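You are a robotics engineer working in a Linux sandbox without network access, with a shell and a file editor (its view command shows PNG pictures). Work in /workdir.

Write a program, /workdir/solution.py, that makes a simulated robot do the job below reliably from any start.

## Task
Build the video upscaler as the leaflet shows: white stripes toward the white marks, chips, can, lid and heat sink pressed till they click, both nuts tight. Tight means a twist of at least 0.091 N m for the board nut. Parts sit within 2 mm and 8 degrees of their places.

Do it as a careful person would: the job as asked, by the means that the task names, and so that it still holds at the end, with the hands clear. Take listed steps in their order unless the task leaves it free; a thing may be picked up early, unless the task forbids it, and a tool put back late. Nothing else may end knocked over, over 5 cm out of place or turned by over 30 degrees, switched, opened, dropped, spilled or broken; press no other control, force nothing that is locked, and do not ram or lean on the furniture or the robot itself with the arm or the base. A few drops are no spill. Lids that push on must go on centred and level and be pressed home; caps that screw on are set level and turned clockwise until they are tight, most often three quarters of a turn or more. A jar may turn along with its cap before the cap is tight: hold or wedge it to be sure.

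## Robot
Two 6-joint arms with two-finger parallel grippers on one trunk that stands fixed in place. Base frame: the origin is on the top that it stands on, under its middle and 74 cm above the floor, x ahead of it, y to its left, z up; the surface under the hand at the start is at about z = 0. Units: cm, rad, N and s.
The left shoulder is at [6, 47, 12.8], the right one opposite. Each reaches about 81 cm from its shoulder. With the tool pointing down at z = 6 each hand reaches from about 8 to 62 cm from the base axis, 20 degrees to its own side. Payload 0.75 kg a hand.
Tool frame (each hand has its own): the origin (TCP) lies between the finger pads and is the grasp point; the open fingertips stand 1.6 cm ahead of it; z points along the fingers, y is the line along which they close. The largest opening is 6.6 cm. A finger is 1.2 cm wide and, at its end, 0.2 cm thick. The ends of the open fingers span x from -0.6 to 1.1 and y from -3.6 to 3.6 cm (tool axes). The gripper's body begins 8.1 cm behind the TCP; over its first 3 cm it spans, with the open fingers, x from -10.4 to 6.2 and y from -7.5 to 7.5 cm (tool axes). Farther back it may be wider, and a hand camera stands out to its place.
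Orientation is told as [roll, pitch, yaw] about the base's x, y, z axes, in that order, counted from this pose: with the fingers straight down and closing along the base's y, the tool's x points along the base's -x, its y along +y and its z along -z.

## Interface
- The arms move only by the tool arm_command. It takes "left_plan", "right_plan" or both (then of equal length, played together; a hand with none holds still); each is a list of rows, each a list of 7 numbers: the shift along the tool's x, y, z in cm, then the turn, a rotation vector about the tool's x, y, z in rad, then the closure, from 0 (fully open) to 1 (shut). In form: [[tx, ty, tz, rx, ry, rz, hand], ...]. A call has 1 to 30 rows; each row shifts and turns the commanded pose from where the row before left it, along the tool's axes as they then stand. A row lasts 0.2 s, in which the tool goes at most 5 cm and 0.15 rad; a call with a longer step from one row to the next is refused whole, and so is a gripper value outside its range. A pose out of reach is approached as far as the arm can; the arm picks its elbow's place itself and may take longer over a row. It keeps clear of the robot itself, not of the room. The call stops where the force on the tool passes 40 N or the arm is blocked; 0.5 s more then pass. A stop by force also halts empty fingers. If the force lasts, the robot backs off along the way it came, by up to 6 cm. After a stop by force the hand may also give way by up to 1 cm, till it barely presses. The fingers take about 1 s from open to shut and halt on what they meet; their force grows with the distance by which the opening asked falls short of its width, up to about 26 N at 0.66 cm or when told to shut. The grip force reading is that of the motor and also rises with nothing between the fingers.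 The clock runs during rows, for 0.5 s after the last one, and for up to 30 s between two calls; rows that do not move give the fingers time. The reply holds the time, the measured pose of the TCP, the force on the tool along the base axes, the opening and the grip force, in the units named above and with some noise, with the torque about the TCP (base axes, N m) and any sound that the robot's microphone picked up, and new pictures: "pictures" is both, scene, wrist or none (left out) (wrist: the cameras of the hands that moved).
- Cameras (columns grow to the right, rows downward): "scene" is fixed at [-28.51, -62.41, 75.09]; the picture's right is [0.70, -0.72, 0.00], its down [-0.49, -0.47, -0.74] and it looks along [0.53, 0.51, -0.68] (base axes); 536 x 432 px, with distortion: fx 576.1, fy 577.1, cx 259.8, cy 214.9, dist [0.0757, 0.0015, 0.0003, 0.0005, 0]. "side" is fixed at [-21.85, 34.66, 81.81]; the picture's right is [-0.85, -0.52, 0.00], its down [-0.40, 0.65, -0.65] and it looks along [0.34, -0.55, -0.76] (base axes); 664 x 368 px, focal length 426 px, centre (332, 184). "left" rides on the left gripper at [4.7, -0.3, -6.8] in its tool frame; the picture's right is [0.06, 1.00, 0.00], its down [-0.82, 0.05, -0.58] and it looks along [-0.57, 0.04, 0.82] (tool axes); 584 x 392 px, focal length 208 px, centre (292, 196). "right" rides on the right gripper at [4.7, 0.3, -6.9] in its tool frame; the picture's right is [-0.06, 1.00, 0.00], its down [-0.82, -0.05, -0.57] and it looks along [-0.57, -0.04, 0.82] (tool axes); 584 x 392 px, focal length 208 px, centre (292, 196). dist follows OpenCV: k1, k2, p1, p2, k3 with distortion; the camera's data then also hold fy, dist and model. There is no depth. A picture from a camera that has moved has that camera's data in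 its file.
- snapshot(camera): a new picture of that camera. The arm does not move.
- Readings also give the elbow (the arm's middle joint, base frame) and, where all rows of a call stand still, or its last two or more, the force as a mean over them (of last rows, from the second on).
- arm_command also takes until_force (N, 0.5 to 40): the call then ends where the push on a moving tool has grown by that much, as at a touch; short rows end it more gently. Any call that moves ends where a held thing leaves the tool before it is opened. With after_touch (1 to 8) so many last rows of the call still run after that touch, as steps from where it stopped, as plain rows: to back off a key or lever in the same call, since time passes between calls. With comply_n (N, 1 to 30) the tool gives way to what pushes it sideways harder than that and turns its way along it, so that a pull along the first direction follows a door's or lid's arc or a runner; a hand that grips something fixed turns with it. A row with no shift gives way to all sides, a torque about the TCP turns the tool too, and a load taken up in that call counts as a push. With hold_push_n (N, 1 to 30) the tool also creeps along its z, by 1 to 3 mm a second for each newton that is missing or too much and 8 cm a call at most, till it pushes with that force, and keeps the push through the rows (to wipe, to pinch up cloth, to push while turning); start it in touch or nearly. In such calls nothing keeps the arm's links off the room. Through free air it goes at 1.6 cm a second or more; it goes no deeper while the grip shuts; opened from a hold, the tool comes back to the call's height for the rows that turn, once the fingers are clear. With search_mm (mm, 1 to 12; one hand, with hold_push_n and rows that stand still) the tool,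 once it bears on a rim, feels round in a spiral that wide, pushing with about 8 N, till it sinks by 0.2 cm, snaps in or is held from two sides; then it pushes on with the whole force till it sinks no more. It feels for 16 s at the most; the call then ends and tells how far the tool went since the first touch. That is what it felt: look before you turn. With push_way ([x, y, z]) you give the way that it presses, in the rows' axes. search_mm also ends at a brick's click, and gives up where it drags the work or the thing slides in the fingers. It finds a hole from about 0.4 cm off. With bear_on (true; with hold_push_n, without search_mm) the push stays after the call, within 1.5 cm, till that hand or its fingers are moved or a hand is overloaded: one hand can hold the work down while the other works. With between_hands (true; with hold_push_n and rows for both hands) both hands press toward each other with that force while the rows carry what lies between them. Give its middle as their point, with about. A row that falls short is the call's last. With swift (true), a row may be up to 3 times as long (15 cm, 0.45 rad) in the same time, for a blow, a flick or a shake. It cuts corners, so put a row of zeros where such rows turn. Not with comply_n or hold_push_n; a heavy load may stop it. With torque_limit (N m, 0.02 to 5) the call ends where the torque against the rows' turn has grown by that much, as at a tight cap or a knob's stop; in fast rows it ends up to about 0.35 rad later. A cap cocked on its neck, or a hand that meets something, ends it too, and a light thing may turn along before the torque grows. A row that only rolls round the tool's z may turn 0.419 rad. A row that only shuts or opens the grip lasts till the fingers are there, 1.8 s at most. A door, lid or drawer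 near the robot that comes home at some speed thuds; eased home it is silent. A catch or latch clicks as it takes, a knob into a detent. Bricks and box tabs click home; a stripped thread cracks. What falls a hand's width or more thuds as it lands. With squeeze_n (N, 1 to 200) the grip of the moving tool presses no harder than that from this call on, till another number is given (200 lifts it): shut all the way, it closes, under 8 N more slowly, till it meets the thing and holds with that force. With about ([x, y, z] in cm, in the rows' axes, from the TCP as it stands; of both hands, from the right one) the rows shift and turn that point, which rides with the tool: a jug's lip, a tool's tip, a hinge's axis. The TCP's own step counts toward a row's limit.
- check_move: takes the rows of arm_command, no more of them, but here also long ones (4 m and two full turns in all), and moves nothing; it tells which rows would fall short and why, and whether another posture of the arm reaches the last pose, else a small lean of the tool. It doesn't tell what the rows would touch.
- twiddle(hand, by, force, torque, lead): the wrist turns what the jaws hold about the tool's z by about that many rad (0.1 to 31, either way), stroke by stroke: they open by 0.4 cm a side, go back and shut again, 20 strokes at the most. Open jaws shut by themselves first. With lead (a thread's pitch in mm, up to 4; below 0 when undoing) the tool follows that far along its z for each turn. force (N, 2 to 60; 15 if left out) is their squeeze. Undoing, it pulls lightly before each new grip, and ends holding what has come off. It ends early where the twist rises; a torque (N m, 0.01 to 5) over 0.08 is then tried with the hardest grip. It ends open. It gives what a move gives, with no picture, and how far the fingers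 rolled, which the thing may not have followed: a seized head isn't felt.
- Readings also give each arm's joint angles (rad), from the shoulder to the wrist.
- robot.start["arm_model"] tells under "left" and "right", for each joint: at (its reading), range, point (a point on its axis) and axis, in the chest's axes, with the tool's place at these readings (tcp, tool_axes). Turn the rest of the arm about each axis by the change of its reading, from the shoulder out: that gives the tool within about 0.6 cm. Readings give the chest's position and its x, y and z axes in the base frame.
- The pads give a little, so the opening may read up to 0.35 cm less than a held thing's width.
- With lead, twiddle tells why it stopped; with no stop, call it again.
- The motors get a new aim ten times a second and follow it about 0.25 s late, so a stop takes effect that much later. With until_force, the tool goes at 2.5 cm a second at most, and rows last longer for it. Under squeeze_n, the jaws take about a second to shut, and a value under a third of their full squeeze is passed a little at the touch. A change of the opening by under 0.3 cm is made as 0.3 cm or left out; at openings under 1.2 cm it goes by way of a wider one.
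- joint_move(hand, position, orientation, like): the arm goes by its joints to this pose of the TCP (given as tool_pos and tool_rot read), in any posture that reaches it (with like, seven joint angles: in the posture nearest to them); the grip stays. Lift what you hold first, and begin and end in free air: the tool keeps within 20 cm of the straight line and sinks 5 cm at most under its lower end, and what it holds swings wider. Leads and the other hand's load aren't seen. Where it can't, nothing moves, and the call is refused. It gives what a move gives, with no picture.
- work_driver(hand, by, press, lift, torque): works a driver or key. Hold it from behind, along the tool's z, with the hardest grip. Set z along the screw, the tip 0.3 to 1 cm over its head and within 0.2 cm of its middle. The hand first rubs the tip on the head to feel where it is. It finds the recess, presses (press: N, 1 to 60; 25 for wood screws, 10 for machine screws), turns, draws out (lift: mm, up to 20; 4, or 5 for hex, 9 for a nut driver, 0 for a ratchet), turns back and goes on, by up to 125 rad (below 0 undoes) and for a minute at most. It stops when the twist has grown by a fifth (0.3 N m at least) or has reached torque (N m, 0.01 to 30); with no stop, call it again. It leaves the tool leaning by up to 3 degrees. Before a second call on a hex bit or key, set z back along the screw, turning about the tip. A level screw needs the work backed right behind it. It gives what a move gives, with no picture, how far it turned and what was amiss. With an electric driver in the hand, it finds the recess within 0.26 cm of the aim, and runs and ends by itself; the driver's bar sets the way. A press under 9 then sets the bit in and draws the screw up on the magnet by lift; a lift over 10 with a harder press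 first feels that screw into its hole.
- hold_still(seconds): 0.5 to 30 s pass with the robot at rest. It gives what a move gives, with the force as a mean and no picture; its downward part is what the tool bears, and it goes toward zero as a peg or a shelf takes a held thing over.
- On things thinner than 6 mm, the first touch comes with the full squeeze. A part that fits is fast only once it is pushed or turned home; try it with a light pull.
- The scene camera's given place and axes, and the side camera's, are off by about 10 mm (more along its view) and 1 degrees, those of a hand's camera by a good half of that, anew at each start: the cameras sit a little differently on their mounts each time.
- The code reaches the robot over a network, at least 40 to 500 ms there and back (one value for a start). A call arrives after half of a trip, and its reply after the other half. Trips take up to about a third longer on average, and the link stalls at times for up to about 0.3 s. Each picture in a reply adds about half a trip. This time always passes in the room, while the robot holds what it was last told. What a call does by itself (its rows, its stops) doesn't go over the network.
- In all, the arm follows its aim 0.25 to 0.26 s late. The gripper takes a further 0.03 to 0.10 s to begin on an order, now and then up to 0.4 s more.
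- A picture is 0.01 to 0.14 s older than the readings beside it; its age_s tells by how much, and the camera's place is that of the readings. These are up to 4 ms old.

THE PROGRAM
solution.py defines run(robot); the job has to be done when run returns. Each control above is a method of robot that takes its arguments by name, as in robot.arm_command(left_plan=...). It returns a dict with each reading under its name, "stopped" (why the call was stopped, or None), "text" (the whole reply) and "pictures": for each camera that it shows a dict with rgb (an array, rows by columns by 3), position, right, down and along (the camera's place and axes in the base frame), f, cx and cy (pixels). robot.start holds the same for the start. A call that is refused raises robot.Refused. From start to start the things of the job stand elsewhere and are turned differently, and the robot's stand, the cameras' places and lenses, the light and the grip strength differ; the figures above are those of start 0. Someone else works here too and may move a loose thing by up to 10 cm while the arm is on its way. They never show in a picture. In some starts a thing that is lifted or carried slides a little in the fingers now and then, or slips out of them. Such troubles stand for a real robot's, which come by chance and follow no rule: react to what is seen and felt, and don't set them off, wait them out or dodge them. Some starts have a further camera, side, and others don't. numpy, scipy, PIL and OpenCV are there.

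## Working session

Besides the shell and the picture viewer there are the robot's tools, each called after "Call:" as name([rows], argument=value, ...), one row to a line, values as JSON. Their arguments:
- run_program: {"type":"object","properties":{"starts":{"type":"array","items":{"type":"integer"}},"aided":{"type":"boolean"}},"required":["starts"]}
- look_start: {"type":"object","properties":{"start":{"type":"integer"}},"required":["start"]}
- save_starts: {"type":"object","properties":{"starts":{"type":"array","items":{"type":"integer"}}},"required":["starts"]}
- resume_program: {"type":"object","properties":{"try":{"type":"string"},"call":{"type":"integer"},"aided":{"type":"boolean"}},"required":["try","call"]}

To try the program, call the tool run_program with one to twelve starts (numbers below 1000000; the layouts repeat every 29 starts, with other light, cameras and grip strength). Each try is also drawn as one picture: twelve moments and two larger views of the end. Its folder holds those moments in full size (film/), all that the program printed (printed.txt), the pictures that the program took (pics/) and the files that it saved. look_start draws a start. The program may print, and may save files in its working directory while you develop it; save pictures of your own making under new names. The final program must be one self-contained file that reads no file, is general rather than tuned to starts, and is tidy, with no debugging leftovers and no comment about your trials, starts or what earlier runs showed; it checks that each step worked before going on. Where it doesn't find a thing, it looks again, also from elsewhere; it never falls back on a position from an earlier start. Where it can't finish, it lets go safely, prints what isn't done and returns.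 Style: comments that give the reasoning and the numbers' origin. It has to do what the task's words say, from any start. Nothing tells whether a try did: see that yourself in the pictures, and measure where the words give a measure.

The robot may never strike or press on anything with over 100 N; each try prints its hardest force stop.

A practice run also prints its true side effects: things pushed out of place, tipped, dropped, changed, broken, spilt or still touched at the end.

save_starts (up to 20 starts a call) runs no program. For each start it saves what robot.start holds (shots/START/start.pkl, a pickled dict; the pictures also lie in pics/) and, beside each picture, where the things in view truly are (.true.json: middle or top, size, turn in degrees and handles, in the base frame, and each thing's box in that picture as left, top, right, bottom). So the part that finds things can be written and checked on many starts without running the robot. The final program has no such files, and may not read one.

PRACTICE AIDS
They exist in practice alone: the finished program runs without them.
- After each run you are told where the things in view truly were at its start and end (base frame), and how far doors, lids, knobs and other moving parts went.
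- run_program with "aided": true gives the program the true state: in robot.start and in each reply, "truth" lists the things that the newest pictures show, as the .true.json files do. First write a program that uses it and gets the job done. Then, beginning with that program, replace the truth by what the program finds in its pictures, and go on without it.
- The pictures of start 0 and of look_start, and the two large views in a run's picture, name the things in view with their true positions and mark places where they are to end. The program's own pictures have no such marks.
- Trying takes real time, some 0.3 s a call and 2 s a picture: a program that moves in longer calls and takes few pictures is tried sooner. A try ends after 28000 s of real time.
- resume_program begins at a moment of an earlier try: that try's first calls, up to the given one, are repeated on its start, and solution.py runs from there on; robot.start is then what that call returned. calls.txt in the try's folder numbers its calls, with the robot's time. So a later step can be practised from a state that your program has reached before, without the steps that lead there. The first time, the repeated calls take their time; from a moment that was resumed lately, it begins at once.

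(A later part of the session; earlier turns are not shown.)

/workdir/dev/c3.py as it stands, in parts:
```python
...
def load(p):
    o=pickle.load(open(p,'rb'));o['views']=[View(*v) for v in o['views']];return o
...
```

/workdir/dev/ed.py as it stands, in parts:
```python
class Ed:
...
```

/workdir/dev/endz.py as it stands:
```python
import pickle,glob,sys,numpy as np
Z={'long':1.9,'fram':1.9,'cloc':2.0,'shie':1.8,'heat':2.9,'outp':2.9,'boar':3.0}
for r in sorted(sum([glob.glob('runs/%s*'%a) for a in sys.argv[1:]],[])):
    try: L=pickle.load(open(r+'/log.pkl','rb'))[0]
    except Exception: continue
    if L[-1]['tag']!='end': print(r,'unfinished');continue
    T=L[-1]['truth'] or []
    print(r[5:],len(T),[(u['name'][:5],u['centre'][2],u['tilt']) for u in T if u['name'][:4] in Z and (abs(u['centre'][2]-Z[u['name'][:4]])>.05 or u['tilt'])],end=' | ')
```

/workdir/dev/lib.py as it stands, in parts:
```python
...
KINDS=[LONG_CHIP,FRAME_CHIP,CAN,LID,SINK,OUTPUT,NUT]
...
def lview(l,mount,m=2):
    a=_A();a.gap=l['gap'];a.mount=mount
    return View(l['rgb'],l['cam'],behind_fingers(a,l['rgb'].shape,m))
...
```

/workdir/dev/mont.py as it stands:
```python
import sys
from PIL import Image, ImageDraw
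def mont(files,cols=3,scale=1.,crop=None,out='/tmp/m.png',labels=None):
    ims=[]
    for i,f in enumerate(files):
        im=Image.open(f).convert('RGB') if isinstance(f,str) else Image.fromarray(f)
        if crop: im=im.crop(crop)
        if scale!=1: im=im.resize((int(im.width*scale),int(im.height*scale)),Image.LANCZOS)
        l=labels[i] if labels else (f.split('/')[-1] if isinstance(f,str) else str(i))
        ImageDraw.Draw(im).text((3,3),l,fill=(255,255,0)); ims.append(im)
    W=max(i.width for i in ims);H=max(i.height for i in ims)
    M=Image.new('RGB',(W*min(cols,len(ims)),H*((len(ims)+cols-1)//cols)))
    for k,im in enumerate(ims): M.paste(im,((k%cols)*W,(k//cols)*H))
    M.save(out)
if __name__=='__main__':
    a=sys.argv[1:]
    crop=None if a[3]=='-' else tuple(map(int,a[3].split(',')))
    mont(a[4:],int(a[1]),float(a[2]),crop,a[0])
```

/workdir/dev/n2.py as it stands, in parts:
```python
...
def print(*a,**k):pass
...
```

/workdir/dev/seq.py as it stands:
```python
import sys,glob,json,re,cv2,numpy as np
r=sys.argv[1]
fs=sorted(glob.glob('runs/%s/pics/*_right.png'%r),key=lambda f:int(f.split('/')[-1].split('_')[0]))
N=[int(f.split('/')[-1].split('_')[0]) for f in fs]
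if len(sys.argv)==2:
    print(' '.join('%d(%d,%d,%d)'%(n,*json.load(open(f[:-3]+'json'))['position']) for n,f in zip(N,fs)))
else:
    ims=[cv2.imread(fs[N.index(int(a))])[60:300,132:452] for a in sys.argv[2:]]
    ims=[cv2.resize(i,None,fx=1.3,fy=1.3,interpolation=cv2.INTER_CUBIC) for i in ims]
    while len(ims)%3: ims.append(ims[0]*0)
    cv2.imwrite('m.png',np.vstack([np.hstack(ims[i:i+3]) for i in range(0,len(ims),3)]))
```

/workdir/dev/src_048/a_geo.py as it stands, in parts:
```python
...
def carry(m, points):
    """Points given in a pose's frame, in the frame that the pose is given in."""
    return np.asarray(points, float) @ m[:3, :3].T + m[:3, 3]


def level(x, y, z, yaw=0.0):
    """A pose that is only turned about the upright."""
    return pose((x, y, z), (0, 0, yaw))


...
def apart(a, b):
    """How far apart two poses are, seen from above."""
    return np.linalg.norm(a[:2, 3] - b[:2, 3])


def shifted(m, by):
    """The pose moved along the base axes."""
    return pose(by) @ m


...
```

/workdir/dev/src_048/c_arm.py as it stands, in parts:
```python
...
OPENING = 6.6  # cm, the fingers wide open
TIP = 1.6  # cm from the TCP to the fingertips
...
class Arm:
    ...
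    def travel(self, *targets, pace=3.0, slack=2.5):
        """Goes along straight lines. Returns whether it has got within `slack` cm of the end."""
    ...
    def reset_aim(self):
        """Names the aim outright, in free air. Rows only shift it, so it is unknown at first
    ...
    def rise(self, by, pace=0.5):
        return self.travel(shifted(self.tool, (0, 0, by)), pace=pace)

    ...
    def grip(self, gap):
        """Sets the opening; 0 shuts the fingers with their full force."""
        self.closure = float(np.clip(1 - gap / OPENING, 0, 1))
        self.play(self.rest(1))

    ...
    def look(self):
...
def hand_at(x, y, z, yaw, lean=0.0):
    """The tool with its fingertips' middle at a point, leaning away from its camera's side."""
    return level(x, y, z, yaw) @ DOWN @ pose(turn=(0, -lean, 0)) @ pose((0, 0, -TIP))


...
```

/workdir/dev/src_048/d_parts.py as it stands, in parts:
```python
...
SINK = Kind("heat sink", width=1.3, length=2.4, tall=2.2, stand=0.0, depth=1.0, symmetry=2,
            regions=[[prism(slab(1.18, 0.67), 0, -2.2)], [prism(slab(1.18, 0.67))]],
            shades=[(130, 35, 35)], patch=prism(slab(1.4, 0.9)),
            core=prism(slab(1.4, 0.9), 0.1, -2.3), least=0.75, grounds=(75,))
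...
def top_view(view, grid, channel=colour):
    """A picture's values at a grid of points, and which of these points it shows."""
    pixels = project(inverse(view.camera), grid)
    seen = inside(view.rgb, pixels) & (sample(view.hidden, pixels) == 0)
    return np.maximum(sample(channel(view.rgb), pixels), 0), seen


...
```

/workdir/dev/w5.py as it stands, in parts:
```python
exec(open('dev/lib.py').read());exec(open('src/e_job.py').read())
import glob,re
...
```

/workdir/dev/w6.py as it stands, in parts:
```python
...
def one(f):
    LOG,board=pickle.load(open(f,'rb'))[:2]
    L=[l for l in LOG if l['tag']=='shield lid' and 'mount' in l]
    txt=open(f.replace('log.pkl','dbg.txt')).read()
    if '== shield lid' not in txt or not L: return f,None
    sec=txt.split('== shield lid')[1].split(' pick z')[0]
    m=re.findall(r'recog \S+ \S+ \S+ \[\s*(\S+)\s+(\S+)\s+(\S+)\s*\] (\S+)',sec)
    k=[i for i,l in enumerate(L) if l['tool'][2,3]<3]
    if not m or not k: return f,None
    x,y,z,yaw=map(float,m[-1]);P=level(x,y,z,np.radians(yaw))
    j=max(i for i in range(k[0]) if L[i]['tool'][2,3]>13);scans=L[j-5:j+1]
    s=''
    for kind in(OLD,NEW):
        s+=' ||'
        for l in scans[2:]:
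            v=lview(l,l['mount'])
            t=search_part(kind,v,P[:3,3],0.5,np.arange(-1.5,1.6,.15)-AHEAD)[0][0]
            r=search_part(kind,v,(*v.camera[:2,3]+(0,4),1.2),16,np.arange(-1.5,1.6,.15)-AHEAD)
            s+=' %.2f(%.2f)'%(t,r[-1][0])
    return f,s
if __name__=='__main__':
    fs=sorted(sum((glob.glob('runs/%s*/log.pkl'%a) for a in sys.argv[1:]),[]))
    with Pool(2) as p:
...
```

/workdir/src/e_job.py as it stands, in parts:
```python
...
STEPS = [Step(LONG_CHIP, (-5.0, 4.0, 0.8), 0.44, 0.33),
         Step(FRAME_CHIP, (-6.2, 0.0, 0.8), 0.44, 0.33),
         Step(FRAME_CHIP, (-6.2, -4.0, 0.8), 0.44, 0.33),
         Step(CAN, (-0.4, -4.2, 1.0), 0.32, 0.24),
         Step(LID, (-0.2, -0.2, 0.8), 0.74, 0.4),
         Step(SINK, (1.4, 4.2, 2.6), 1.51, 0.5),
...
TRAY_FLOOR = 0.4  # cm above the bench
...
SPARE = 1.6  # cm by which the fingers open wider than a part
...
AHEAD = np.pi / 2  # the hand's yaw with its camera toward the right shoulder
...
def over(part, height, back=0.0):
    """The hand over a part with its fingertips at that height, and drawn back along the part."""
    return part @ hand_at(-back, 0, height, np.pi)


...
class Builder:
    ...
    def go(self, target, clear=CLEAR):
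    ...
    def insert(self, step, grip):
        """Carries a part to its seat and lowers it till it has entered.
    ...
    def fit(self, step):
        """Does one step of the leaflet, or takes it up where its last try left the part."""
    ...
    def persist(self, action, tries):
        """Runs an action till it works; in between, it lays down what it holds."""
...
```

Call:
run_program(starts=[261,262,263,264,265,266,267,268,269,270,271,272])

```text
start 261: the program ran to its end; ended at 1346 s after 1003 calls; force stops 0; side effects: none; picture: runs/048_start261/film.png
truly, at the start (base frame, cm): upscaler board middle [17.9, 5.4, 1.7], turned -117.0 degrees; output board middle [7.9, -30.8, 1.1], turned -103.0 degrees; long scaler chip middle [19.2, -22.0, 1.2], turned -103.0 degrees; frame store chip middle [15.0, -20.0, 1.2], turned -103.0 degrees; frame store chip middle [10.5, -18.9, 1.2], turned -103.0 degrees; clock can middle [6.3, -17.7, 1.3], turned -103.0 degrees; shield lid middle [5.7, -23.7, 0.8], turned -103.0 degrees; heat sink middle [11.1, -25.0, 1.5], turned -103.0 degrees; board nut middle [17.8, -28.9, 1.0], turned -103.0 degrees; board nut middle [16.6, -33.9, 1.0], turned -103.0 degrees; chip tray middle [11.6, -25.4, 0.7], turned -103.0 degrees
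truly, at the end (base frame, cm): upscaler board middle [17.9, 5.1, 1.7], turned -116.0 degrees; output board middle [14.8, -0.9, 2.9], turned -117.0 degrees; long scaler chip middle [23.7, 7.8, 1.9], turned -117.0 degrees; frame store chip middle [17.1, 12.4, 1.9], turned -116.0 degrees; frame store chip middle [20.7, 10.7, 1.9], turned -116.0 degrees; clock can middle [14.3, 7.3, 2.0], turned -117.0 degrees; shield lid middle [17.8, 5.4, 1.8], turned -116.0 degrees; heat sink middle [21.0, 2.0, 2.9], turned -116.0 degrees; board nut middle [18.8, -2.9, 3.0], turned -122.0 degrees; board nut middle [10.9, 1.0, 3.0], turned -112.0 degrees; chip tray middle [11.6, -25.3, 0.7], turned -103.0 degrees; leaflet middle [40.8, -3.0, 13.3], turned -91.0 degrees
All parts are fitted.

start 262: the program ran to its end; ended at 1359 s after 994 calls; force stops 0; side effects: none; picture: runs/048_start262/film.png
truly, at the start (base frame, cm): upscaler board middle [17.3, 3.8, 1.7], turned -73.0 degrees; output board middle [10.4, -31.8, 1.1], turned -96.0 degrees; long scaler chip middle [20.4, -21.6, 1.2], turned -96.0 degrees; frame store chip middle [16.0, -20.1, 1.2], turned -96.0 degrees; frame store chip middle [11.4, -19.7, 1.2], turned -96.0 degrees; clock can middle [7.0, -19.0, 1.3], turned -96.0 degrees; shield lid middle [7.2, -25.1, 0.8], turned -96.0 degrees; heat sink middle [12.8, -25.6, 1.5], turned -96.0 degrees; board nut middle [20.0, -28.5, 1.0], turned -96.0 degrees; board nut middle [19.4, -33.7, 1.0], turned -96.0 degrees; chip tray middle [13.4, -25.9, 0.7], turned -96.0 degrees; leaflet middle [42.0, 0.0, 13.3], turned -94.0 degrees
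truly, at the end (base frame, cm): upscaler board middle [17.5, 3.8, 1.7], turned -74.0 degrees; output board middle [19.3, -2.7, 2.9], turned -74.0 degrees; long scaler chip middle [19.9, 9.7, 1.9], turned -73.0 degrees; frame store chip middle [15.7, 9.8, 1.9], turned -74.0 degrees; frame store chip middle [11.9, 8.6, 1.9], turned -74.0 degrees; clock can middle [13.3, 3.0, 2.0], turned -74.0 degrees; shield lid middle [17.2, 3.9, 1.8], turned -74.0 degrees; heat sink middle [21.9, 3.6, 2.9], turned -73.0 degrees; board nut middle [23.6, -1.5, 3.0], turned -76.0 degrees; board nut middle [15.1, -4.0, 3.0], turned -77.0 degrees; chip tray middle [13.4, -25.9, 0.7], turned -96.0 degrees; leaflet middle [42.0, 0.0, 13.3], turned -94.0 degrees
All parts are fitted.

start 263: the program ran to its end; ended at 1562 s after 1001 calls; force stops 0; side effects: none; picture: runs/048_start263/film.png
truly, at the start (base frame, cm): upscaler board middle [18.4, -0.2, 1.7], turned -75.0 degrees; output board middle [10.6, -31.2, 1.1], turned -90.0 degrees; long scaler chip middle [19.6, -20.0, 1.2], turned -90.0 degrees; frame store chip middle [15.0, -19.0, 1.2], turned -90.0 degrees; frame store chip middle [10.4, -19.0, 1.2], turned -90.0 degrees; clock can middle [6.0, -18.8, 1.3], turned -90.0 degrees; shield lid middle [6.8, -24.8, 0.8], turned -90.0 degrees; heat sink middle [12.4, -24.8, 1.5], turned -90.0 degrees; board nut middle [19.8, -27.0, 1.0], turned -90.0 degrees; board nut middle [19.8, -32.2, 1.0], turned -90.0 degrees; chip tray middle [13.0, -25.0, 0.7], turned -90.0 degrees
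truly, at the end (base frame, cm): upscaler board middle [18.3, 0.0, 1.7], turned -76.0 degrees; output board middle [20.0, -6.5, 2.9], turned -76.0 degrees; long scaler chip middle [20.9, 5.9, 1.9], turned -76.0 degrees; frame store chip middle [16.7, 6.0, 1.9], turned -76.0 degrees; frame store chip middle [12.8, 5.1, 1.9], turned -76.0 degrees; clock can middle [14.1, -0.6, 2.0], turned -75.0 degrees; shield lid middle [18.0, 0.2, 1.8], turned -76.0 degrees; heat sink middle [22.7, -0.3, 2.9], turned -76.0 degrees; board nut middle [24.2, -5.5, 3.0], turned -101.0 degrees; board nut middle [15.7, -7.6, 3.0], turned -100.0 degrees; chip tray middle [13.1, -25.0, 0.7], turned -90.0 degrees; leaflet middle [39.7, -2.7, 13.3], turned -90.0 degrees
All parts are fitted.

start 264: the program ran to its end; ended at 1632 s after 1177 calls; force stops 0; side effects: none; picture: runs/048_start264/film.png
truly, at the start (base frame, cm): upscaler board middle [18.8, 2.0, 1.7], turned -87.0 degrees; output board middle [12.8, -31.6, 1.1], turned -89.0 degrees; long scaler chip middle [21.6, -20.2, 1.2], turned -89.0 degrees; frame store chip middle [17.0, -19.3, 1.2], turned -89.0 degrees; frame store chip middle [12.4, -19.4, 1.2], turned -89.0 degrees; clock can middle [8.0, -19.2, 1.3], turned -89.0 degrees; shield lid middle [8.9, -25.2, 0.8], turned -89.0 degrees; heat sink middle [14.5, -25.1, 1.5], turned -89.0 degrees; board nut middle [21.9, -27.2, 1.0], turned -89.0 degrees; board nut middle [22.0, -32.4, 1.0], turned -89.0 degrees; leaflet middle [41.7, -1.9, 13.3], turned -91.0 degrees; chip tray middle [15.1, -25.3, 0.7], turned -89.0 degrees
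truly, at the end (base frame, cm): upscaler board middle [18.2, 0.2, 1.7], turned -88.0 degrees; output board middle [18.5, -6.5, 2.9], turned -89.0 degrees; long scaler chip middle [22.1, 5.3, 1.9], turned -88.0 degrees; frame store chip middle [18.1, 6.4, 1.9], turned -89.0 degrees; frame store chip middle [14.1, 6.3, 1.9], turned -88.0 degrees; clock can middle [14.0, 0.5, 2.0], turned -89.0 degrees; shield lid middle [18.0, 0.4, 1.8], turned -89.0 degrees; heat sink middle [22.5, -1.1, 2.9], turned -89.0 degrees; board nut middle [22.8, -6.5, 3.0], turned -95.0 degrees; board nut middle [14.0, -6.7, 3.0], turned -92.0 degrees; chip tray middle [15.1, -25.3, 0.7], turned -89.0 degrees; leaflet middle [41.7, -1.9, 13.3], turned -91.0 degrees
Trouble: the frame store chip does not enter its seat
All parts are fitted.

start 265: the program ran to its end; ended at 1393 s after 932 calls; force stops 0; side effects: none; picture: runs/048_start265/film.png
truly, at the start (base frame, cm): upscaler board middle [15.8, 0.1, 1.7], turned -96.0 degrees; output board middle [11.4, -31.4, 1.1], turned -87.0 degrees; long scaler chip middle [19.9, -19.8, 1.2], turned -87.0 degrees; frame store chip middle [15.3, -19.0, 1.2], turned -87.0 degrees; frame store chip middle [10.7, -19.2, 1.2], turned -87.0 degrees; clock can middle [6.3, -19.2, 1.3], turned -87.0 degrees; shield lid middle [7.3, -25.2, 0.8], turned -87.0 degrees; heat sink middle [12.9, -24.9, 1.5], turned -87.0 degrees; board nut middle [20.4, -26.8, 1.0], turned -87.0 degrees; board nut middle [20.7, -32.0, 1.0], turned -87.0 degrees; chip tray middle [13.6, -25.1, 0.7], turned -87.0 degrees
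truly, at the end (base frame, cm): upscaler board middle [15.6, 0.8, 1.7], turned -96.0 degrees; output board middle [14.8, -5.9, 2.9], turned -97.0 degrees; long scaler chip middle [20.1, 5.4, 1.9], turned -96.0 degrees; frame store chip middle [16.2, 7.0, 1.9], turned -96.0 degrees; frame store chip middle [12.2, 7.4, 1.9], turned -96.0 degrees; clock can middle [11.4, 1.7, 2.0], turned -96.0 degrees; shield lid middle [15.4, 1.1, 1.8], turned -96.0 degrees; heat sink middle [19.6, -1.0, 2.9], turned -97.0 degrees; board nut middle [19.2, -6.4, 3.0], turned -105.0 degrees; board nut middle [10.5, -5.5, 3.0], turned -101.0 degrees; chip tray middle [13.6, -25.1, 0.7], turned -88.0 degrees; leaflet middle [40.9, 0.2, 13.3], turned -93.0 degrees
All parts are fitted.

start 266: the program ran to its end; ended at 1331 s after 999 calls; force stops 0; side effects: none; picture: runs/048_start266/film.png
truly, at the start (base frame, cm): upscaler board middle [17.1, 1.5, 1.7], turned -91.0 degrees; output board middle [9.5, -30.8, 1.1], turned -84.0 degrees; long scaler chip middle [17.3, -18.8, 1.2], turned -84.0 degrees; frame store chip middle [12.6, -18.3, 1.2], turned -84.0 degrees; frame store chip middle [8.1, -18.7, 1.2], turned -84.0 degrees; clock can middle [3.7, -19.0, 1.3], turned -84.0 degrees; shield lid middle [5.1, -24.9, 0.8], turned -84.0 degrees; heat sink middle [10.6, -24.3, 1.5], turned -84.0 degrees; board nut middle [18.2, -25.8, 1.0], turned -84.0 degrees; board nut middle [18.7, -30.9, 1.0], turned -84.0 degrees; leaflet middle [42.7, -4.5, 13.3], turned -97.0 degrees; chip tray middle [11.2, -24.4, 0.7], turned -84.0 degrees
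truly, at the end (base frame, cm): upscaler board middle [17.1, 1.8, 1.7], turned -92.0 degrees; output board middle [16.8, -4.9, 2.9], turned -92.0 degrees; long scaler chip middle [21.3, 6.7, 1.9], turned -92.0 degrees; frame store chip middle [13.4, 8.2, 1.9], turned -92.0 degrees; frame store chip middle [17.4, 8.0, 1.9], turned -92.0 degrees; clock can middle [12.9, 2.4, 2.0], turned -92.0 degrees; shield lid middle [16.9, 2.0, 1.8], turned -92.0 degrees; heat sink middle [21.3, 0.3, 2.9], turned -92.0 degrees; board nut middle [21.3, -5.1, 3.0], turned -99.0 degrees; board nut middle [12.5, -4.8, 3.0], turned -94.0 degrees; chip tray middle [11.2, -24.4, 0.7], turned -84.0 degrees; leaflet middle [42.7, -4.5, 13.3], turned -97.0 degrees
All parts are fitted.

start 267: the program ran to its end; ended at 1289 s after 1002 calls; force stops 0; side effects: none; picture: runs/048_start267/film.png
truly, at the start (base frame, cm): upscaler board middle [16.9, -0.3, 1.7], turned -90.0 degrees; output board middle [11.7, -31.5, 1.1], turned -99.0 degrees; long scaler chip middle [22.3, -21.8, 1.2], turned -99.0 degrees; frame store chip middle [17.9, -20.1, 1.2], turned -99.0 degrees; frame store chip middle [13.3, -19.5, 1.2], turned -99.0 degrees; clock can middle [9.0, -18.6, 1.3], turned -99.0 degrees; shield lid middle [8.9, -24.7, 0.8], turned -99.0 degrees; heat sink middle [14.4, -25.5, 1.5], turned -99.0 degrees; board nut middle [21.4, -28.8, 1.0], turned -99.0 degrees; board nut middle [20.6, -33.9, 1.0], turned -99.0 degrees; chip tray middle [15.0, -25.8, 0.7], turned -99.0 degrees
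truly, at the end (base frame, cm): upscaler board middle [16.7, 0.0, 1.7], turned -91.0 degrees; output board middle [16.6, -6.7, 2.9], turned -92.0 degrees; long scaler chip middle [20.8, 4.9, 1.9], turned -91.0 degrees; frame store chip middle [16.9, 6.2, 1.9], turned -91.0 degrees; frame store chip middle [12.9, 6.3, 1.9], turned -92.0 degrees; clock can middle [12.5, 0.5, 2.0], turned -92.0 degrees; shield lid middle [16.5, 0.2, 1.8], turned -91.0 degrees; heat sink middle [20.9, -1.5, 2.9], turned -92.0 degrees; board nut middle [12.2, -6.7, 3.0], turned -108.0 degrees; board nut middle [21.0, -6.9, 3.0], turned -114.0 degrees; chip tray middle [15.0, -25.8, 0.7], turned -99.0 degrees; leaflet middle [40.2, 1.6, 13.3], turned -88.0 degrees
All parts are fitted.

start 268: the program ran to its end; ended at 1355 s after 954 calls; force stops 0; side effects: none; picture: runs/048_start268/film.png
truly, at the start (base frame, cm): upscaler board middle [18.9, -1.3, 1.7], turned -95.0 degrees; output board middle [13.1, -31.3, 1.1], turned -87.0 degrees; long scaler chip middle [21.4, -19.6, 1.2], turned -87.0 degrees; frame store chip middle [16.7, -18.9, 1.2], turned -87.0 degrees; frame store chip middle [12.1, -19.1, 1.2], turned -87.0 degrees; clock can middle [7.7, -19.2, 1.3], turned -87.0 degrees; shield lid middle [8.9, -25.1, 0.8], turned -87.0 degrees; heat sink middle [14.5, -24.8, 1.5], turned -87.0 degrees; board nut middle [22.0, -26.6, 1.0], turned -87.0 degrees; board nut middle [22.3, -31.7, 1.0], turned -87.0 degrees; chip tray middle [15.1, -25.0, 0.7], turned -87.0 degrees
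truly, at the end (base frame, cm): upscaler board middle [18.9, -1.2, 1.7], turned -94.0 degrees; output board middle [18.4, -7.9, 2.9], turned -94.0 degrees; long scaler chip middle [23.3, 3.5, 1.9], turned -94.0 degrees; frame store chip middle [15.4, 5.3, 1.9], turned -94.0 degrees; frame store chip middle [19.4, 5.0, 1.9], turned -94.0 degrees; clock can middle [14.7, -0.5, 2.0], turned -93.0 degrees; shield lid middle [18.7, -1.0, 1.8], turned -94.0 degrees; heat sink middle [23.0, -2.9, 2.9], turned -94.0 degrees; board nut middle [22.8, -8.3, 3.0], turned -100.0 degrees; board nut middle [14.0, -7.7, 3.0], turned -98.0 degrees; chip tray middle [15.1, -25.0, 0.7], turned -87.0 degrees; leaflet middle [42.2, 1.1, 13.3], turned -90.0 degrees
All parts are fitted.

start 269: the program ran to its end; ended at 1199 s after 988 calls; force stops 0; side effects: none; picture: runs/048_start269/film.png
truly, at the start (base frame, cm): upscaler board middle [18.5, 0.6, 1.7], turned -78.0 degrees; output board middle [10.8, -31.9, 1.1], turned -93.0 degrees; long scaler chip middle [20.4, -21.2, 1.2], turned -93.0 degrees; frame store chip middle [15.8, -20.0, 1.2], turned -93.0 degrees; frame store chip middle [11.3, -19.7, 1.2], turned -93.0 degrees; clock can middle [6.9, -19.3, 1.3], turned -93.0 degrees; shield lid middle [7.4, -25.3, 0.8], turned -93.0 degrees; heat sink middle [12.9, -25.6, 1.5], turned -93.0 degrees; board nut middle [20.2, -28.2, 1.0], turned -93.0 degrees; board nut middle [20.0, -33.4, 1.0], turned -93.0 degrees; chip tray middle [13.5, -25.8, 0.7], turned -93.0 degrees
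truly, at the end (base frame, cm): upscaler board middle [18.3, 1.0, 1.7], turned -78.0 degrees; output board middle [19.6, -5.6, 2.9], turned -78.0 degrees; long scaler chip middle [21.2, 6.7, 1.9], turned -78.0 degrees; frame store chip middle [13.2, 6.3, 1.9], turned -78.0 degrees; frame store chip middle [17.1, 7.1, 1.9], turned -79.0 degrees; clock can middle [14.1, 0.6, 2.0], turned -78.0 degrees; shield lid middle [18.1, 1.2, 1.8], turned -78.0 degrees; heat sink middle [22.7, 0.5, 2.9], turned -79.0 degrees; board nut middle [15.4, -6.5, 3.0], turned -94.0 degrees; board nut middle [24.0, -4.7, 3.0], turned -81.0 degrees; chip tray middle [13.5, -25.8, 0.7], turned -93.0 degrees; leaflet middle [42.8, -1.1, 13.3], turned -102.0 degrees
All parts are fitted.

start 270: the program ran to its end; ended at 1419 s after 954 calls; force stops 0; side effects: none; picture: runs/048_start270/film.png
truly, at the start (base frame, cm): upscaler board middle [13.3, 10.1, 1.7], turned -92.0 degrees; output board middle [8.4, -28.0, 1.1], turned -84.0 degrees; long scaler chip middle [16.1, -15.9, 1.2], turned -84.0 degrees; frame store chip middle [11.4, -15.4, 1.2], turned -84.0 degrees; frame store chip middle [6.9, -15.9, 1.2], turned -84.0 degrees; clock can middle [2.5, -16.2, 1.3], turned -84.0 degrees; shield lid middle [3.9, -22.1, 0.8], turned -84.0 degrees; heat sink middle [9.5, -21.4, 1.5], turned -84.0 degrees; board nut middle [17.1, -22.8, 1.0], turned -84.0 degrees; board nut middle [17.7, -28.0, 1.0], turned -84.0 degrees; chip tray middle [10.1, -21.6, 0.7], turned -84.0 degrees
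truly, at the end (base frame, cm): upscaler board middle [13.6, 9.8, 1.7], turned -93.0 degrees; output board middle [13.2, 3.1, 2.9], turned -93.0 degrees; long scaler chip middle [17.8, 14.6, 1.9], turned -93.0 degrees; frame store chip middle [13.9, 16.0, 1.9], turned -93.0 degrees; frame store chip middle [9.9, 16.2, 1.9], turned -93.0 degrees; clock can middle [9.4, 10.5, 2.0], turned -93.0 degrees; shield lid middle [13.4, 10.0, 1.8], turned -93.0 degrees; heat sink middle [17.7, 8.2, 2.9], turned -93.0 degrees; board nut middle [17.6, 2.8, 3.0], turned -102.0 degrees; board nut middle [8.8, 3.3, 3.0], turned -90.0 degrees; chip tray middle [10.2, -21.5, 0.7], turned -84.0 degrees; leaflet middle [34.1, 0.7, 13.3], turned -89.0 degrees
All parts are fitted.

start 271: the program ran to its end; ended at 1459 s after 1247 calls; force stops 0; side effects: none; picture: runs/048_start271/film.png
truly, at the start (base frame, cm): upscaler board middle [15.2, -1.0, 1.7], turned -98.0 degrees; output board middle [9.9, -31.8, 1.1], turned -92.0 degrees; long scaler chip middle [19.3, -20.9, 1.2], turned -92.0 degrees; frame store chip middle [14.8, -19.7, 1.2], turned -92.0 degrees; frame store chip middle [10.2, -19.6, 1.2], turned -92.0 degrees; clock can middle [5.8, -19.2, 1.3], turned -92.0 degrees; shield lid middle [6.3, -25.2, 0.8], turned -92.0 degrees; heat sink middle [11.9, -25.4, 1.5], turned -92.0 degrees; board nut middle [19.2, -27.9, 1.0], turned -92.0 degrees; board nut middle [19.0, -33.1, 1.0], turned -92.0 degrees; chip tray middle [12.5, -25.7, 0.7], turned -92.0 degrees; leaflet middle [42.3, -2.0, 13.3], turned -88.0 degrees
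truly, at the end (base frame, cm): upscaler board middle [17.6, -1.0, 1.7], turned -94.0 degrees; output board middle [10.7, -31.7, 1.1], turned -93.0 degrees; long scaler chip middle [22.0, 3.7, 1.9], turned -94.0 degrees; frame store chip middle [18.1, 5.2, 1.9], turned -94.0 degrees; frame store chip middle [14.1, 5.5, 1.9], turned -94.0 degrees; clock can middle [13.5, -0.3, 2.0], turned -94.0 degrees; shield lid middle [17.5, -0.8, 1.8], turned -94.0 degrees; heat sink middle [13.8, -24.6, 1.1], turned -91.0 degrees; board nut middle [20.1, -28.0, 1.0], turned -93.0 degrees; board nut middle [19.8, -33.2, 1.0], turned -93.0 degrees; chip tray middle [13.4, -25.7, 0.7], turned -93.0 degrees; leaflet middle [42.3, -2.0, 13.3], turned -88.0 degrees
Trouble: the fingers do not get round the shield lid
Trouble: the hand does not get where it should
Trouble: the fingers do not get round the heat sink
Trouble: the heat sink is not in the fingers
Trouble: the fingers do not get round the heat sink
Trouble: the fingers do not get round the heat sink
Trouble: the fingers do not get round the heat sink
Trouble: the heat sink is not in the fingers
Trouble: the fingers do not get round the heat sink
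Stopped: 8 tries have failed
Not done: heat sink, output board, board nut, board nut

start 272: the program ran to its end; ended at 1263 s after 998 calls; force stops 0; side effects: none; picture: runs/048_start272/film.png
truly, at the start (base frame, cm): upscaler board middle [16.3, 3.7, 1.7], turned -84.0 degrees; output board middle [8.1, -31.1, 1.1], turned -88.0 degrees; long scaler chip middle [16.7, -19.6, 1.2], turned -88.0 degrees; frame store chip middle [12.1, -18.8, 1.2], turned -88.0 degrees; frame store chip middle [7.5, -18.9, 1.2], turned -88.0 degrees; clock can middle [3.1, -18.9, 1.3], turned -88.0 degrees; shield lid middle [4.1, -24.9, 0.8], turned -88.0 degrees; heat sink middle [9.7, -24.7, 1.5], turned -88.0 degrees; board nut middle [17.2, -26.6, 1.0], turned -88.0 degrees; board nut middle [17.3, -31.8, 1.0], turned -88.0 degrees; chip tray middle [10.3, -24.8, 0.7], turned -88.0 degrees; leaflet middle [41.2, 1.8, 13.3], turned -77.0 degrees
truly, at the end (base frame, cm): upscaler board middle [16.4, 4.2, 1.7], turned -85.0 degrees; output board middle [16.9, -2.5, 2.9], turned -85.0 degrees; long scaler chip middle [20.0, 9.5, 1.9], turned -85.0 degrees; frame store chip middle [15.9, 10.4, 1.9], turned -85.0 degrees; frame store chip middle [11.9, 10.0, 1.9], turned -85.0 degrees; clock can middle [12.2, 4.2, 2.0], turned -85.0 degrees; shield lid middle [16.2, 4.4, 1.8], turned -85.0 degrees; heat sink middle [20.8, 3.1, 2.9], turned -85.0 degrees; board nut middle [12.6, -3.0, 3.0], turned -90.0 degrees; board nut middle [21.4, -2.2, 3.0], turned -93.0 degrees; chip tray middle [10.3, -24.8, 0.7], turned -88.0 degrees; leaflet middle [41.2, 1.8, 13.3], turned -77.0 degrees
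All parts are fitted.
```

```bash
cd /workdir && python3 dev/endz.py 048; python3 dev/seq.py 048_start271 | tr ' ' '\n' | awk -F'(' '$1>330 && $1<800' | tr '\n' ' '; echo; awk '$4!="arm_command"' runs/048_start271/calls.txt | tr '\n' ' '
```

```text
334(12,-4,11) 355(12,-4,12) 382(17,-2,21) 384(14,-11,21) 386(13,-19,21) 388(13,-26,21) 390(13,-33,21) 393(24,-40,21) 395(6,-26,13) 397(7,-27,11) 399(8,-24,13) 401(8,-27,11) 444(17,-2,21) 446(14,-11,21) 448(13,-19,21) 450(13,-26,21) 452(13,-33,21) 454(24,-40,21) 457(9,-24,13) 459(9,-27,11) 501(9,-27,8) 504(16,-4,11) 522(16,-4,12) 543(17,-2,21) 545(14,-11,21) 548(13,-19,21) 550(13,-26,21) 552(13,-33,21) 554(24,-40,21) 556(12,-26,14) 558(12,-29,13) 560(13,-27,14) 562(13,-29,12) 564(13,-27,14) 566(13,-29,12) 569(14,-34,14) 571(13,-37,13) 573(13,-34,14) 575(13,-37,12) 577(13,-34,14) 579(13,-37,12) 581(17,-3,21) 583(14,-11,21) 585(13,-19,21) 587(13,-26,21) 589(13,-33,21) 591(24,-40,21) 594(20,-32,17) 596(12,-30,17) 598(5,-28,17) 600(5,-21,17) 602(12,-22,17) 604(20,-24,17) 606(18,-13,17) 608(16,2,17) 610(12,-26,14) 612(12,-29,13) 615(13,-27,14) 617(12,-29,12) 619(13,-27,14) 621(12,-29,12) 623(13,-33,14) 625(13,-37,13) 627(13,-34,14) 629(13,-37,12) 631(13,-34,14) 633(13,-37,12) 635(12,-31,14) 637(15,-30,13) 639(11,-31,14) 642(15,-30,12) 644(11,-31,14) 646(15,-30,13) 648(13,-38,14) 660(17,-2,21) 662(14,-11,21) 665(13,-19,21) 667(13,-26,21) 669(13,-33,21) 671(24,-40,21) 673(12,-26,14) 675(12,-29,13) 677(13,-27,14) 679(12,-29,12) 681(13,-27,14) 683(12,-29,12) 685(14,-34,14) 687(13,-37,13) 689(13,-34,14) 691(17,-2,21) 694(14,-11,21) 696(13,-19,21) 698(13,-26,21) 700(13,-33,21) 702(24,-40,21) 704(20,-33,17) 706(12,-30,17) 708(5,-28,17) 710(5,-21,17) 712(12,-22,17) 714(20,-23,17) 716(18,-13,17) 718(16,2,17) 721(12,-26,14) 723(12,-29,13)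 725(13,-27,14) 727(12,-29,12) 729(12,-27,14) 731(12,-29,12) 733(13,-33,14) 735(14,-36,13) 737(13,-34,14) 739(14,-36,13) 741(13,-34,14) 743(13,-37,13) 745(12,-31,14) 747(15,-30,13) 749(12,-31,14) 752(15,-30,13) 754(12,-31,14) 756(15,-30,13) 758(14,-13,14) 760(17,-2,21) 762(14,-11,21) 764(13,-19,21) 766(13,-26,21) 768(13,-33,21) 770(24,-40,21) 772(20,-33,18) 774(12,-30,17) 776(5,-28,17) 778(5,-21,17) 781(12,-22,17) 783(20,-23,17) 785(18,-14,17) 787(16,2,17) 789(12,-26,14) 791(12,-29,13) 793(12,-27,14) 795(11,-29,12) 
2 5.6 s joint_move 396 460.7 s joint_move 597 719.5 s joint_move 599 721.4 s joint_move 604 727.1 s joint_move 802 991.8 s joint_move 847 1045.4 s joint_move 938 1136.8 s joint_move 1028 1227.2 s joint_move 1113 1312.5 s joint_move 1161 1369.3 s joint_move 1245 1453.3 s joint_move 
```

View /workdir/runs/048_start271/film.png

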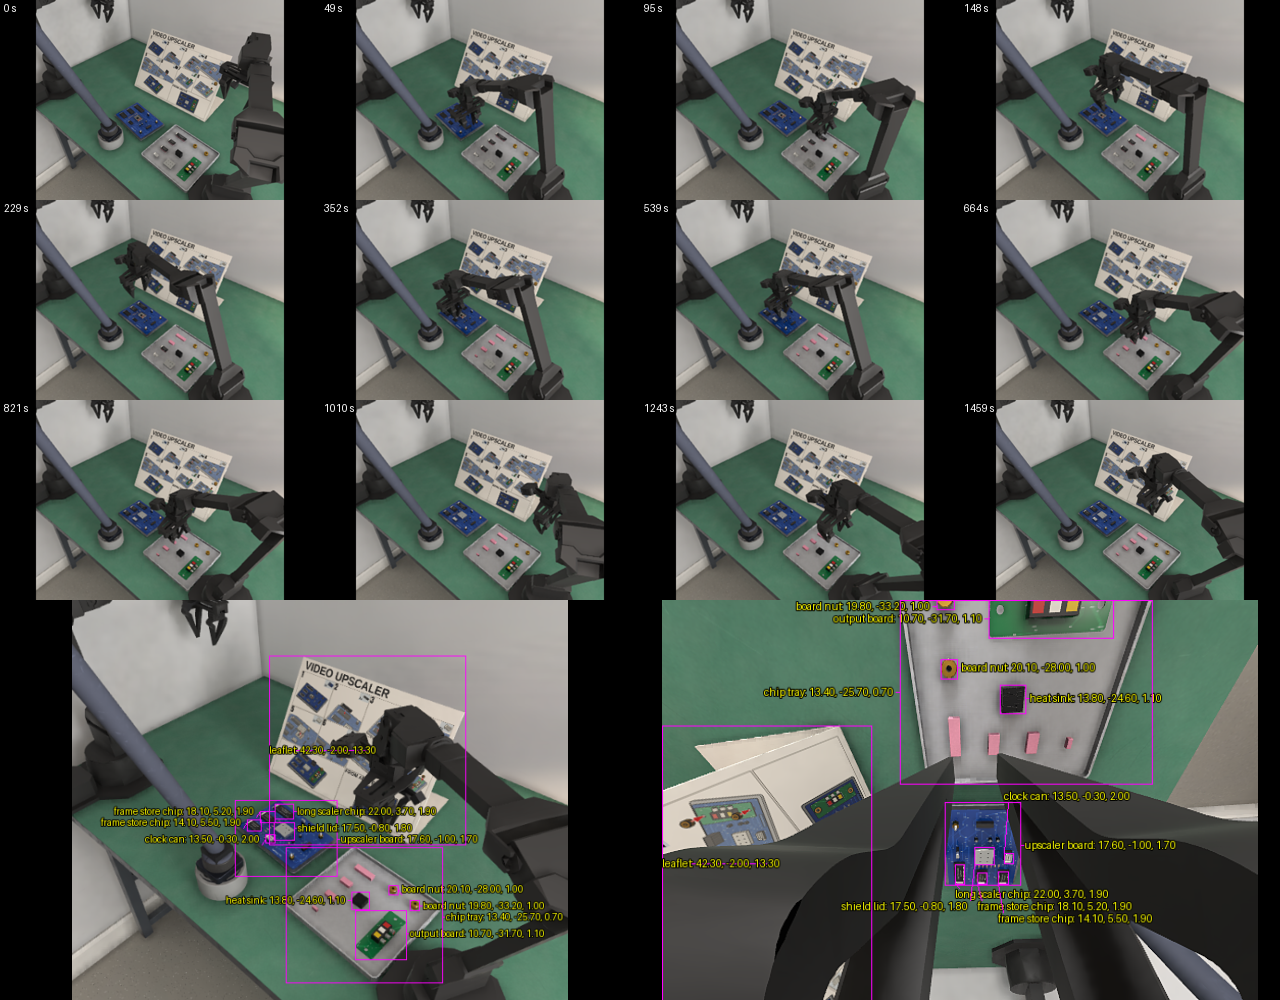

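```bash
cd /workdir && python3 - <<'E'
import sys;sys.path.insert(0,'dev')
from mont import mont
mont(['runs/048_start271/pics/%03d_right.png'%n for n in (388,395,397,399,401,450,457,459,501,550,556,558)],4,1.15,(130,0,454,260),'m.png')
E
```

```text
(no output)
```

View /workdir/m.png

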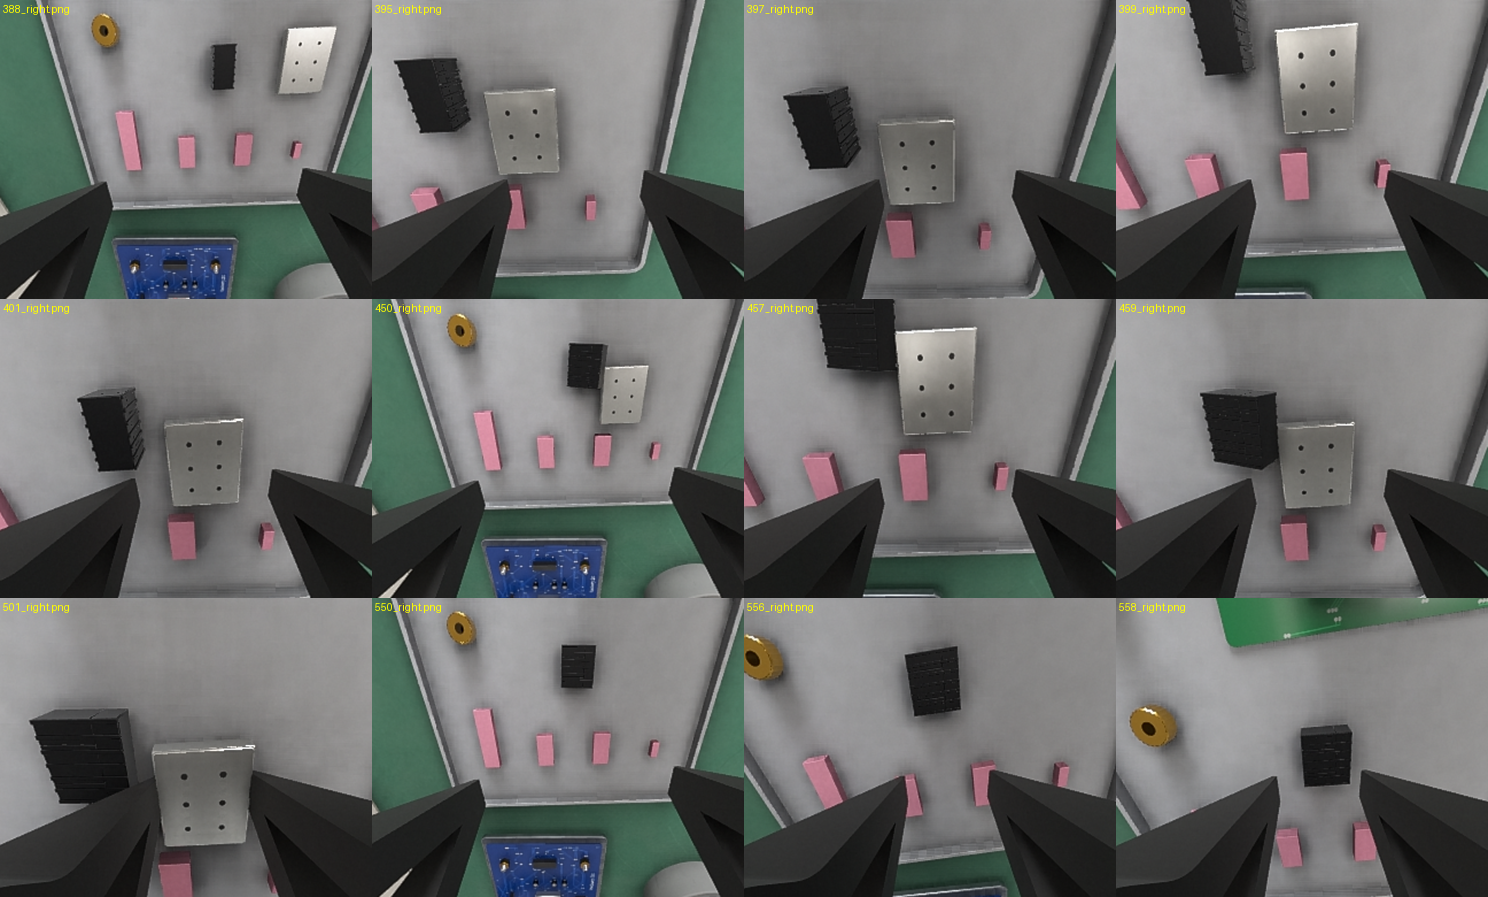

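```bash
cd /workdir && python3 - <<'E'
import sys;sys.path.insert(0,'dev')
from ed import Ed
r=Ed('src/e_job.py')
r('''def surely_borne(twists):''','''def crowding(views, grasp, gap):
    """How many points of the fingers' backs, at a pose and opening, all views show against black.

    The black parts are those that a finger could tip over: the heat sink, and chips on their foam.
    """
    # The backs slope outward by 0.44; 0.3 cm allow for the tips' thickness and the hand's sway.
    points = carry(grasp, [(x, side * (gap / 2 + 0.3 + 0.44 * up), TIP - up) for side in (-1, 1)
                           for up in np.arange(0, 2.3, 0.2) for x in np.arange(-0.5, 1.5, 0.2)])
    points = points[None, points[:, 2] < TRAY_FLOOR + SINK.tall]
    black, other = False, False
    for view in views:
        top, seen = top_view(view, points)
        dark = top.max(axis=2) < 0.45 * np.median(view.rgb.max(axis=2)[view.hidden == 0])
        black, other = black | seen & dark, other | seen & ~dark
    return np.sum(black & ~other)


def surely_borne(twists):''')
E
cat > dev/w7.py <<'E'
exec(open('dev/lib.py').read());exec(open('src/e_job.py').read())
import glob,sys,re
K={k.name:k for k in KINDS}
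for f in sorted(sum((glob.glob('runs/%s*/log.pkl'%a) for a in sys.argv[1:]),[])):
    LOG=pickle.load(open(f,'rb'))[0];txt=open(f.replace('log.pkl','dbg.txt')).read()
    P=[]
    for sec in txt.split(' pick z')[:-1]:
        m=re.findall(r'recog \S+ \S+ \S+ \[\s*(\S+)\s+(\S+)\s+(\S+)\s*\] (\S+)',sec)
        if m: x,y,z,yaw=map(float,m[-1]);P.append(level(x,y,z,np.radians(yaw)))
    s=''
    for i,l in enumerate(LOG):
        if l['tag'] in K and l['tool'][2,3]<3.6 and l['tool'][1,3]<-11 and LOG[i-1]['tool'][2,3]>4:
            p=min(P,key=lambda p:apart(p,l['tool']));k=K[l['tag']]
            views=[lview(u,u['mount']) for u in LOG[i-2:i]]
            c=[crowding(views,over(p,-k.depth),k.width+sp) for sp in (1.6,.9,.5)]
            # how dark the part's own black is, and the darkest of the fingers' ground
            s+=' '+(k.name[:2]+str([int(x) for x in c]) if any(c) else '.')
            if k is SINK:
                v=views[1];t,_=top_view(v,carry(p,[[(x,y,0) for x in(-.8,0,.8) for y in(-.4,0,.4)]]))
                s+='<%.2f>'%(np.median(t.max(axis=2))/np.median(v.rgb.max(axis=2)[v.hidden==0]))
    print(f[5:17],s)
E
timeout 570 python3 dev/w7.py 039 041 035 043
```

```text
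035_start146  . . . . . .<0.21> .<0.21> .<0.21> . . .
035_start147  . . . . . .<0.16> . . . .
035_start148  . . . . . .<0.17> . . .
035_start149  . . . . . .<0.19> . . .
035_start150  . . . . . . . .<0.21> . . .
035_start151  . . . . . . . . . .<0.18> . . .
035_start152  . . . . . .<0.18> . . .
035_start153  . . . . sh[3, 0, 0] .<0.20> . . .
035_start155  . . . . sh[10, 0, 0] .<0.19> . . .
035_start156  . . . .
035_start157  . . . . . . . . .<0.16> .<0.17> .<0.14> . . .
035_start160  . . . . . .<0.18> . . . .
039_start121  . . . . sh[2, 0, 0] .<0.16> . . .
039_start129  . . . . . .<0.20> . . .
039_start130  . . . . . .<0.20> . . .
039_start134  . . . . . .<0.22> . . .
039_start137  . . . . . .<0.19> . . .
039_start141  . . . . . .<0.16> . . .
039_start146  . . . . . .<0.20> . . .
039_start150  . . . . . .<0.21> . . .
039_start156  . . . . sh[5, 0, 0] .<0.16> . . .
039_start157  . . . . sh[2, 0, 0] .<0.17> . . .
039_start160  . . . . . .<0.19> . . .
039_start161  . . . . . .<0.14> . . .
041_start206  . . . . sh[2, 0, 0] .<0.18> . . .
041_start207  . . . . . .<0.16> . . .
041_start215  . . . . . .<0.19> . . .
041_start216  . . . . . . .<0.17> . . .
041_start217  . . . . . .<0.18> . . . .
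041_start218  . . . . . .<0.18> . . .
041_start219  . . . . . .<0.16> . . .
041_start220  . . . . . .<0.22> . . .
041_start221  . . . . sh[15, 0, 0] .<0.18> ou[1, 0, 0] . .
041_start222  . . . . . .<0.20> . . .
041_start223  . . . . . .<0.18> ou[1, 0, 0] . .
041_start224  . . . . . .<0.20> . . .
043_start228  . . . . . .<0.19> . . .
043_start249  . . . . sh[10, 0, 0] .<0.18> . . .
```

```bash
cd /workdir && python3 - <<'E'
import sys;sys.path.insert(0,'dev')
from ed import Ed
r=Ed('src/e_job.py')
r('''    black, other = False, False
    for view in views:
        top, seen = top_view(view, points)
        dark = top.max(axis=2) < 0.45 * np.median(view.rgb.max(axis=2)[view.hidden == 0])
''','''    black = other = np.zeros(points.shape[:2], bool)
    for view in views:
        top, seen = top_view(view, points)
        # These parts are about a fifth as bright as the tray, and shadows about half.
        dark = top.max(axis=2) < np.median(view.rgb.max(axis=2)[view.hidden == 0]) / 3
''')
r('''        self.taken = None  # where they show''','''        self.taken = None  # where they show''')
r('''        self.held = None  # the kind of part in the fingers
''','''        self.close_views = []  # of that part and what lies around it
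        self.held = None  # the kind of part in the fingers
''')
r('''                return part if likeness > kind.least else None
''','''                self.close_views = views
                return part if likeness > kind.least else None
''')
r('''        for spare in (SPARE, 0.8, 0.45):  # a part that has been moved may lie close to a rim
            arm.travel(shifted(grasp, (0, 0, kind.depth + 1)), pace=1)
            arm.grip(kind.width + spare)
''','''        # A part that has been moved may lie close to another or to a rim; the jaws then open less.
        roomy = [s for s in (SPARE, 0.9) if not crowding(self.close_views, grasp, kind.width + s)]
        print(' roomy',roomy,[crowding(self.close_views, grasp, kind.width + s) for s in (SPARE,.9,.5)]) #DBG
        for spare in roomy + [0.5]:
            arm.grip(kind.width + spare)
            arm.travel(shifted(grasp, (0, 0, kind.depth + 1)), pace=1)
''')
r('''        kind, perch, self.perch = step.kind, self.perch, None
''','''        kind, perch = step.kind, self.perch
        self.perch, self.close_views = None, []
''')
E
timeout 500 python3 dev/w7.py 039 041 035 043 | grep '\[' | sed 's/<[0-9.]*>//g'; awk '$1>=338 && $1<=362' runs/048_start271/calls.txt | awk '{printf "%s:%s ",$1,$2}'
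cat > dev/res271.py <<'E'

# ---- dev: takes up 048_start271 after the lid has been moved
def run(robot):
    import pickle
    np.set_printoptions(precision=3,suppress=True,linewidth=200)
    b=Builder(robot);arm=b.arm
    def truth():
        arm.look();print('TRUTH',[(u['name'][:6],u['centre'],u['yaw'],u['tilt']) for u in arm.reply.get('truth',[]) if u['name'][:4] in('shie','heat','chip')])
    try:
        arm.grip(OPENING);truth();arm.rise(3);arm.reset_aim();b.go(hand_at(18,-20,14,AHEAD));b.persist(b.survey,3)
        b.done=STEPS[:4];b.slid[0]=2.4
        for step in STEPS[4:6]:
            TAG[0]=step.kind.name;print('==',TAG[0]);b.taken,b.seated=None,False
            b.persist(lambda:b.fit(step),3);b.done.append(step)
            b.go(hand_at(13,-20,13,AHEAD));truth()
    except Exception:
        import traceback;print(traceback.format_exc())
    pickle.dump((LOG,b.board,None,arm.offsets,arm.mount),open('log.pkl','wb'))
    print('END',arm.reply['time_s'])
E
sh mk.sh dev/quiet.py dev/res271.py
```

```text
041_start221  . . . . . . ou[1, 0, 0] . .
041_start223  . . . . . . ou[1, 0, 0] . .
338:397.6 339:399.6 340:400.3 341:402.3 342:403.1 343:405.1 344:405.9 345:407.7 346:408.4 347:410.2 348:411.0 349:413.2 350:413.9 351:418.9 352:419.7 353:421.2 354:422.0 355:423.8 356:424.5 357:426.4 358:427.2 359:428.7 360:429.5 361:430.2 362:431.0 
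```

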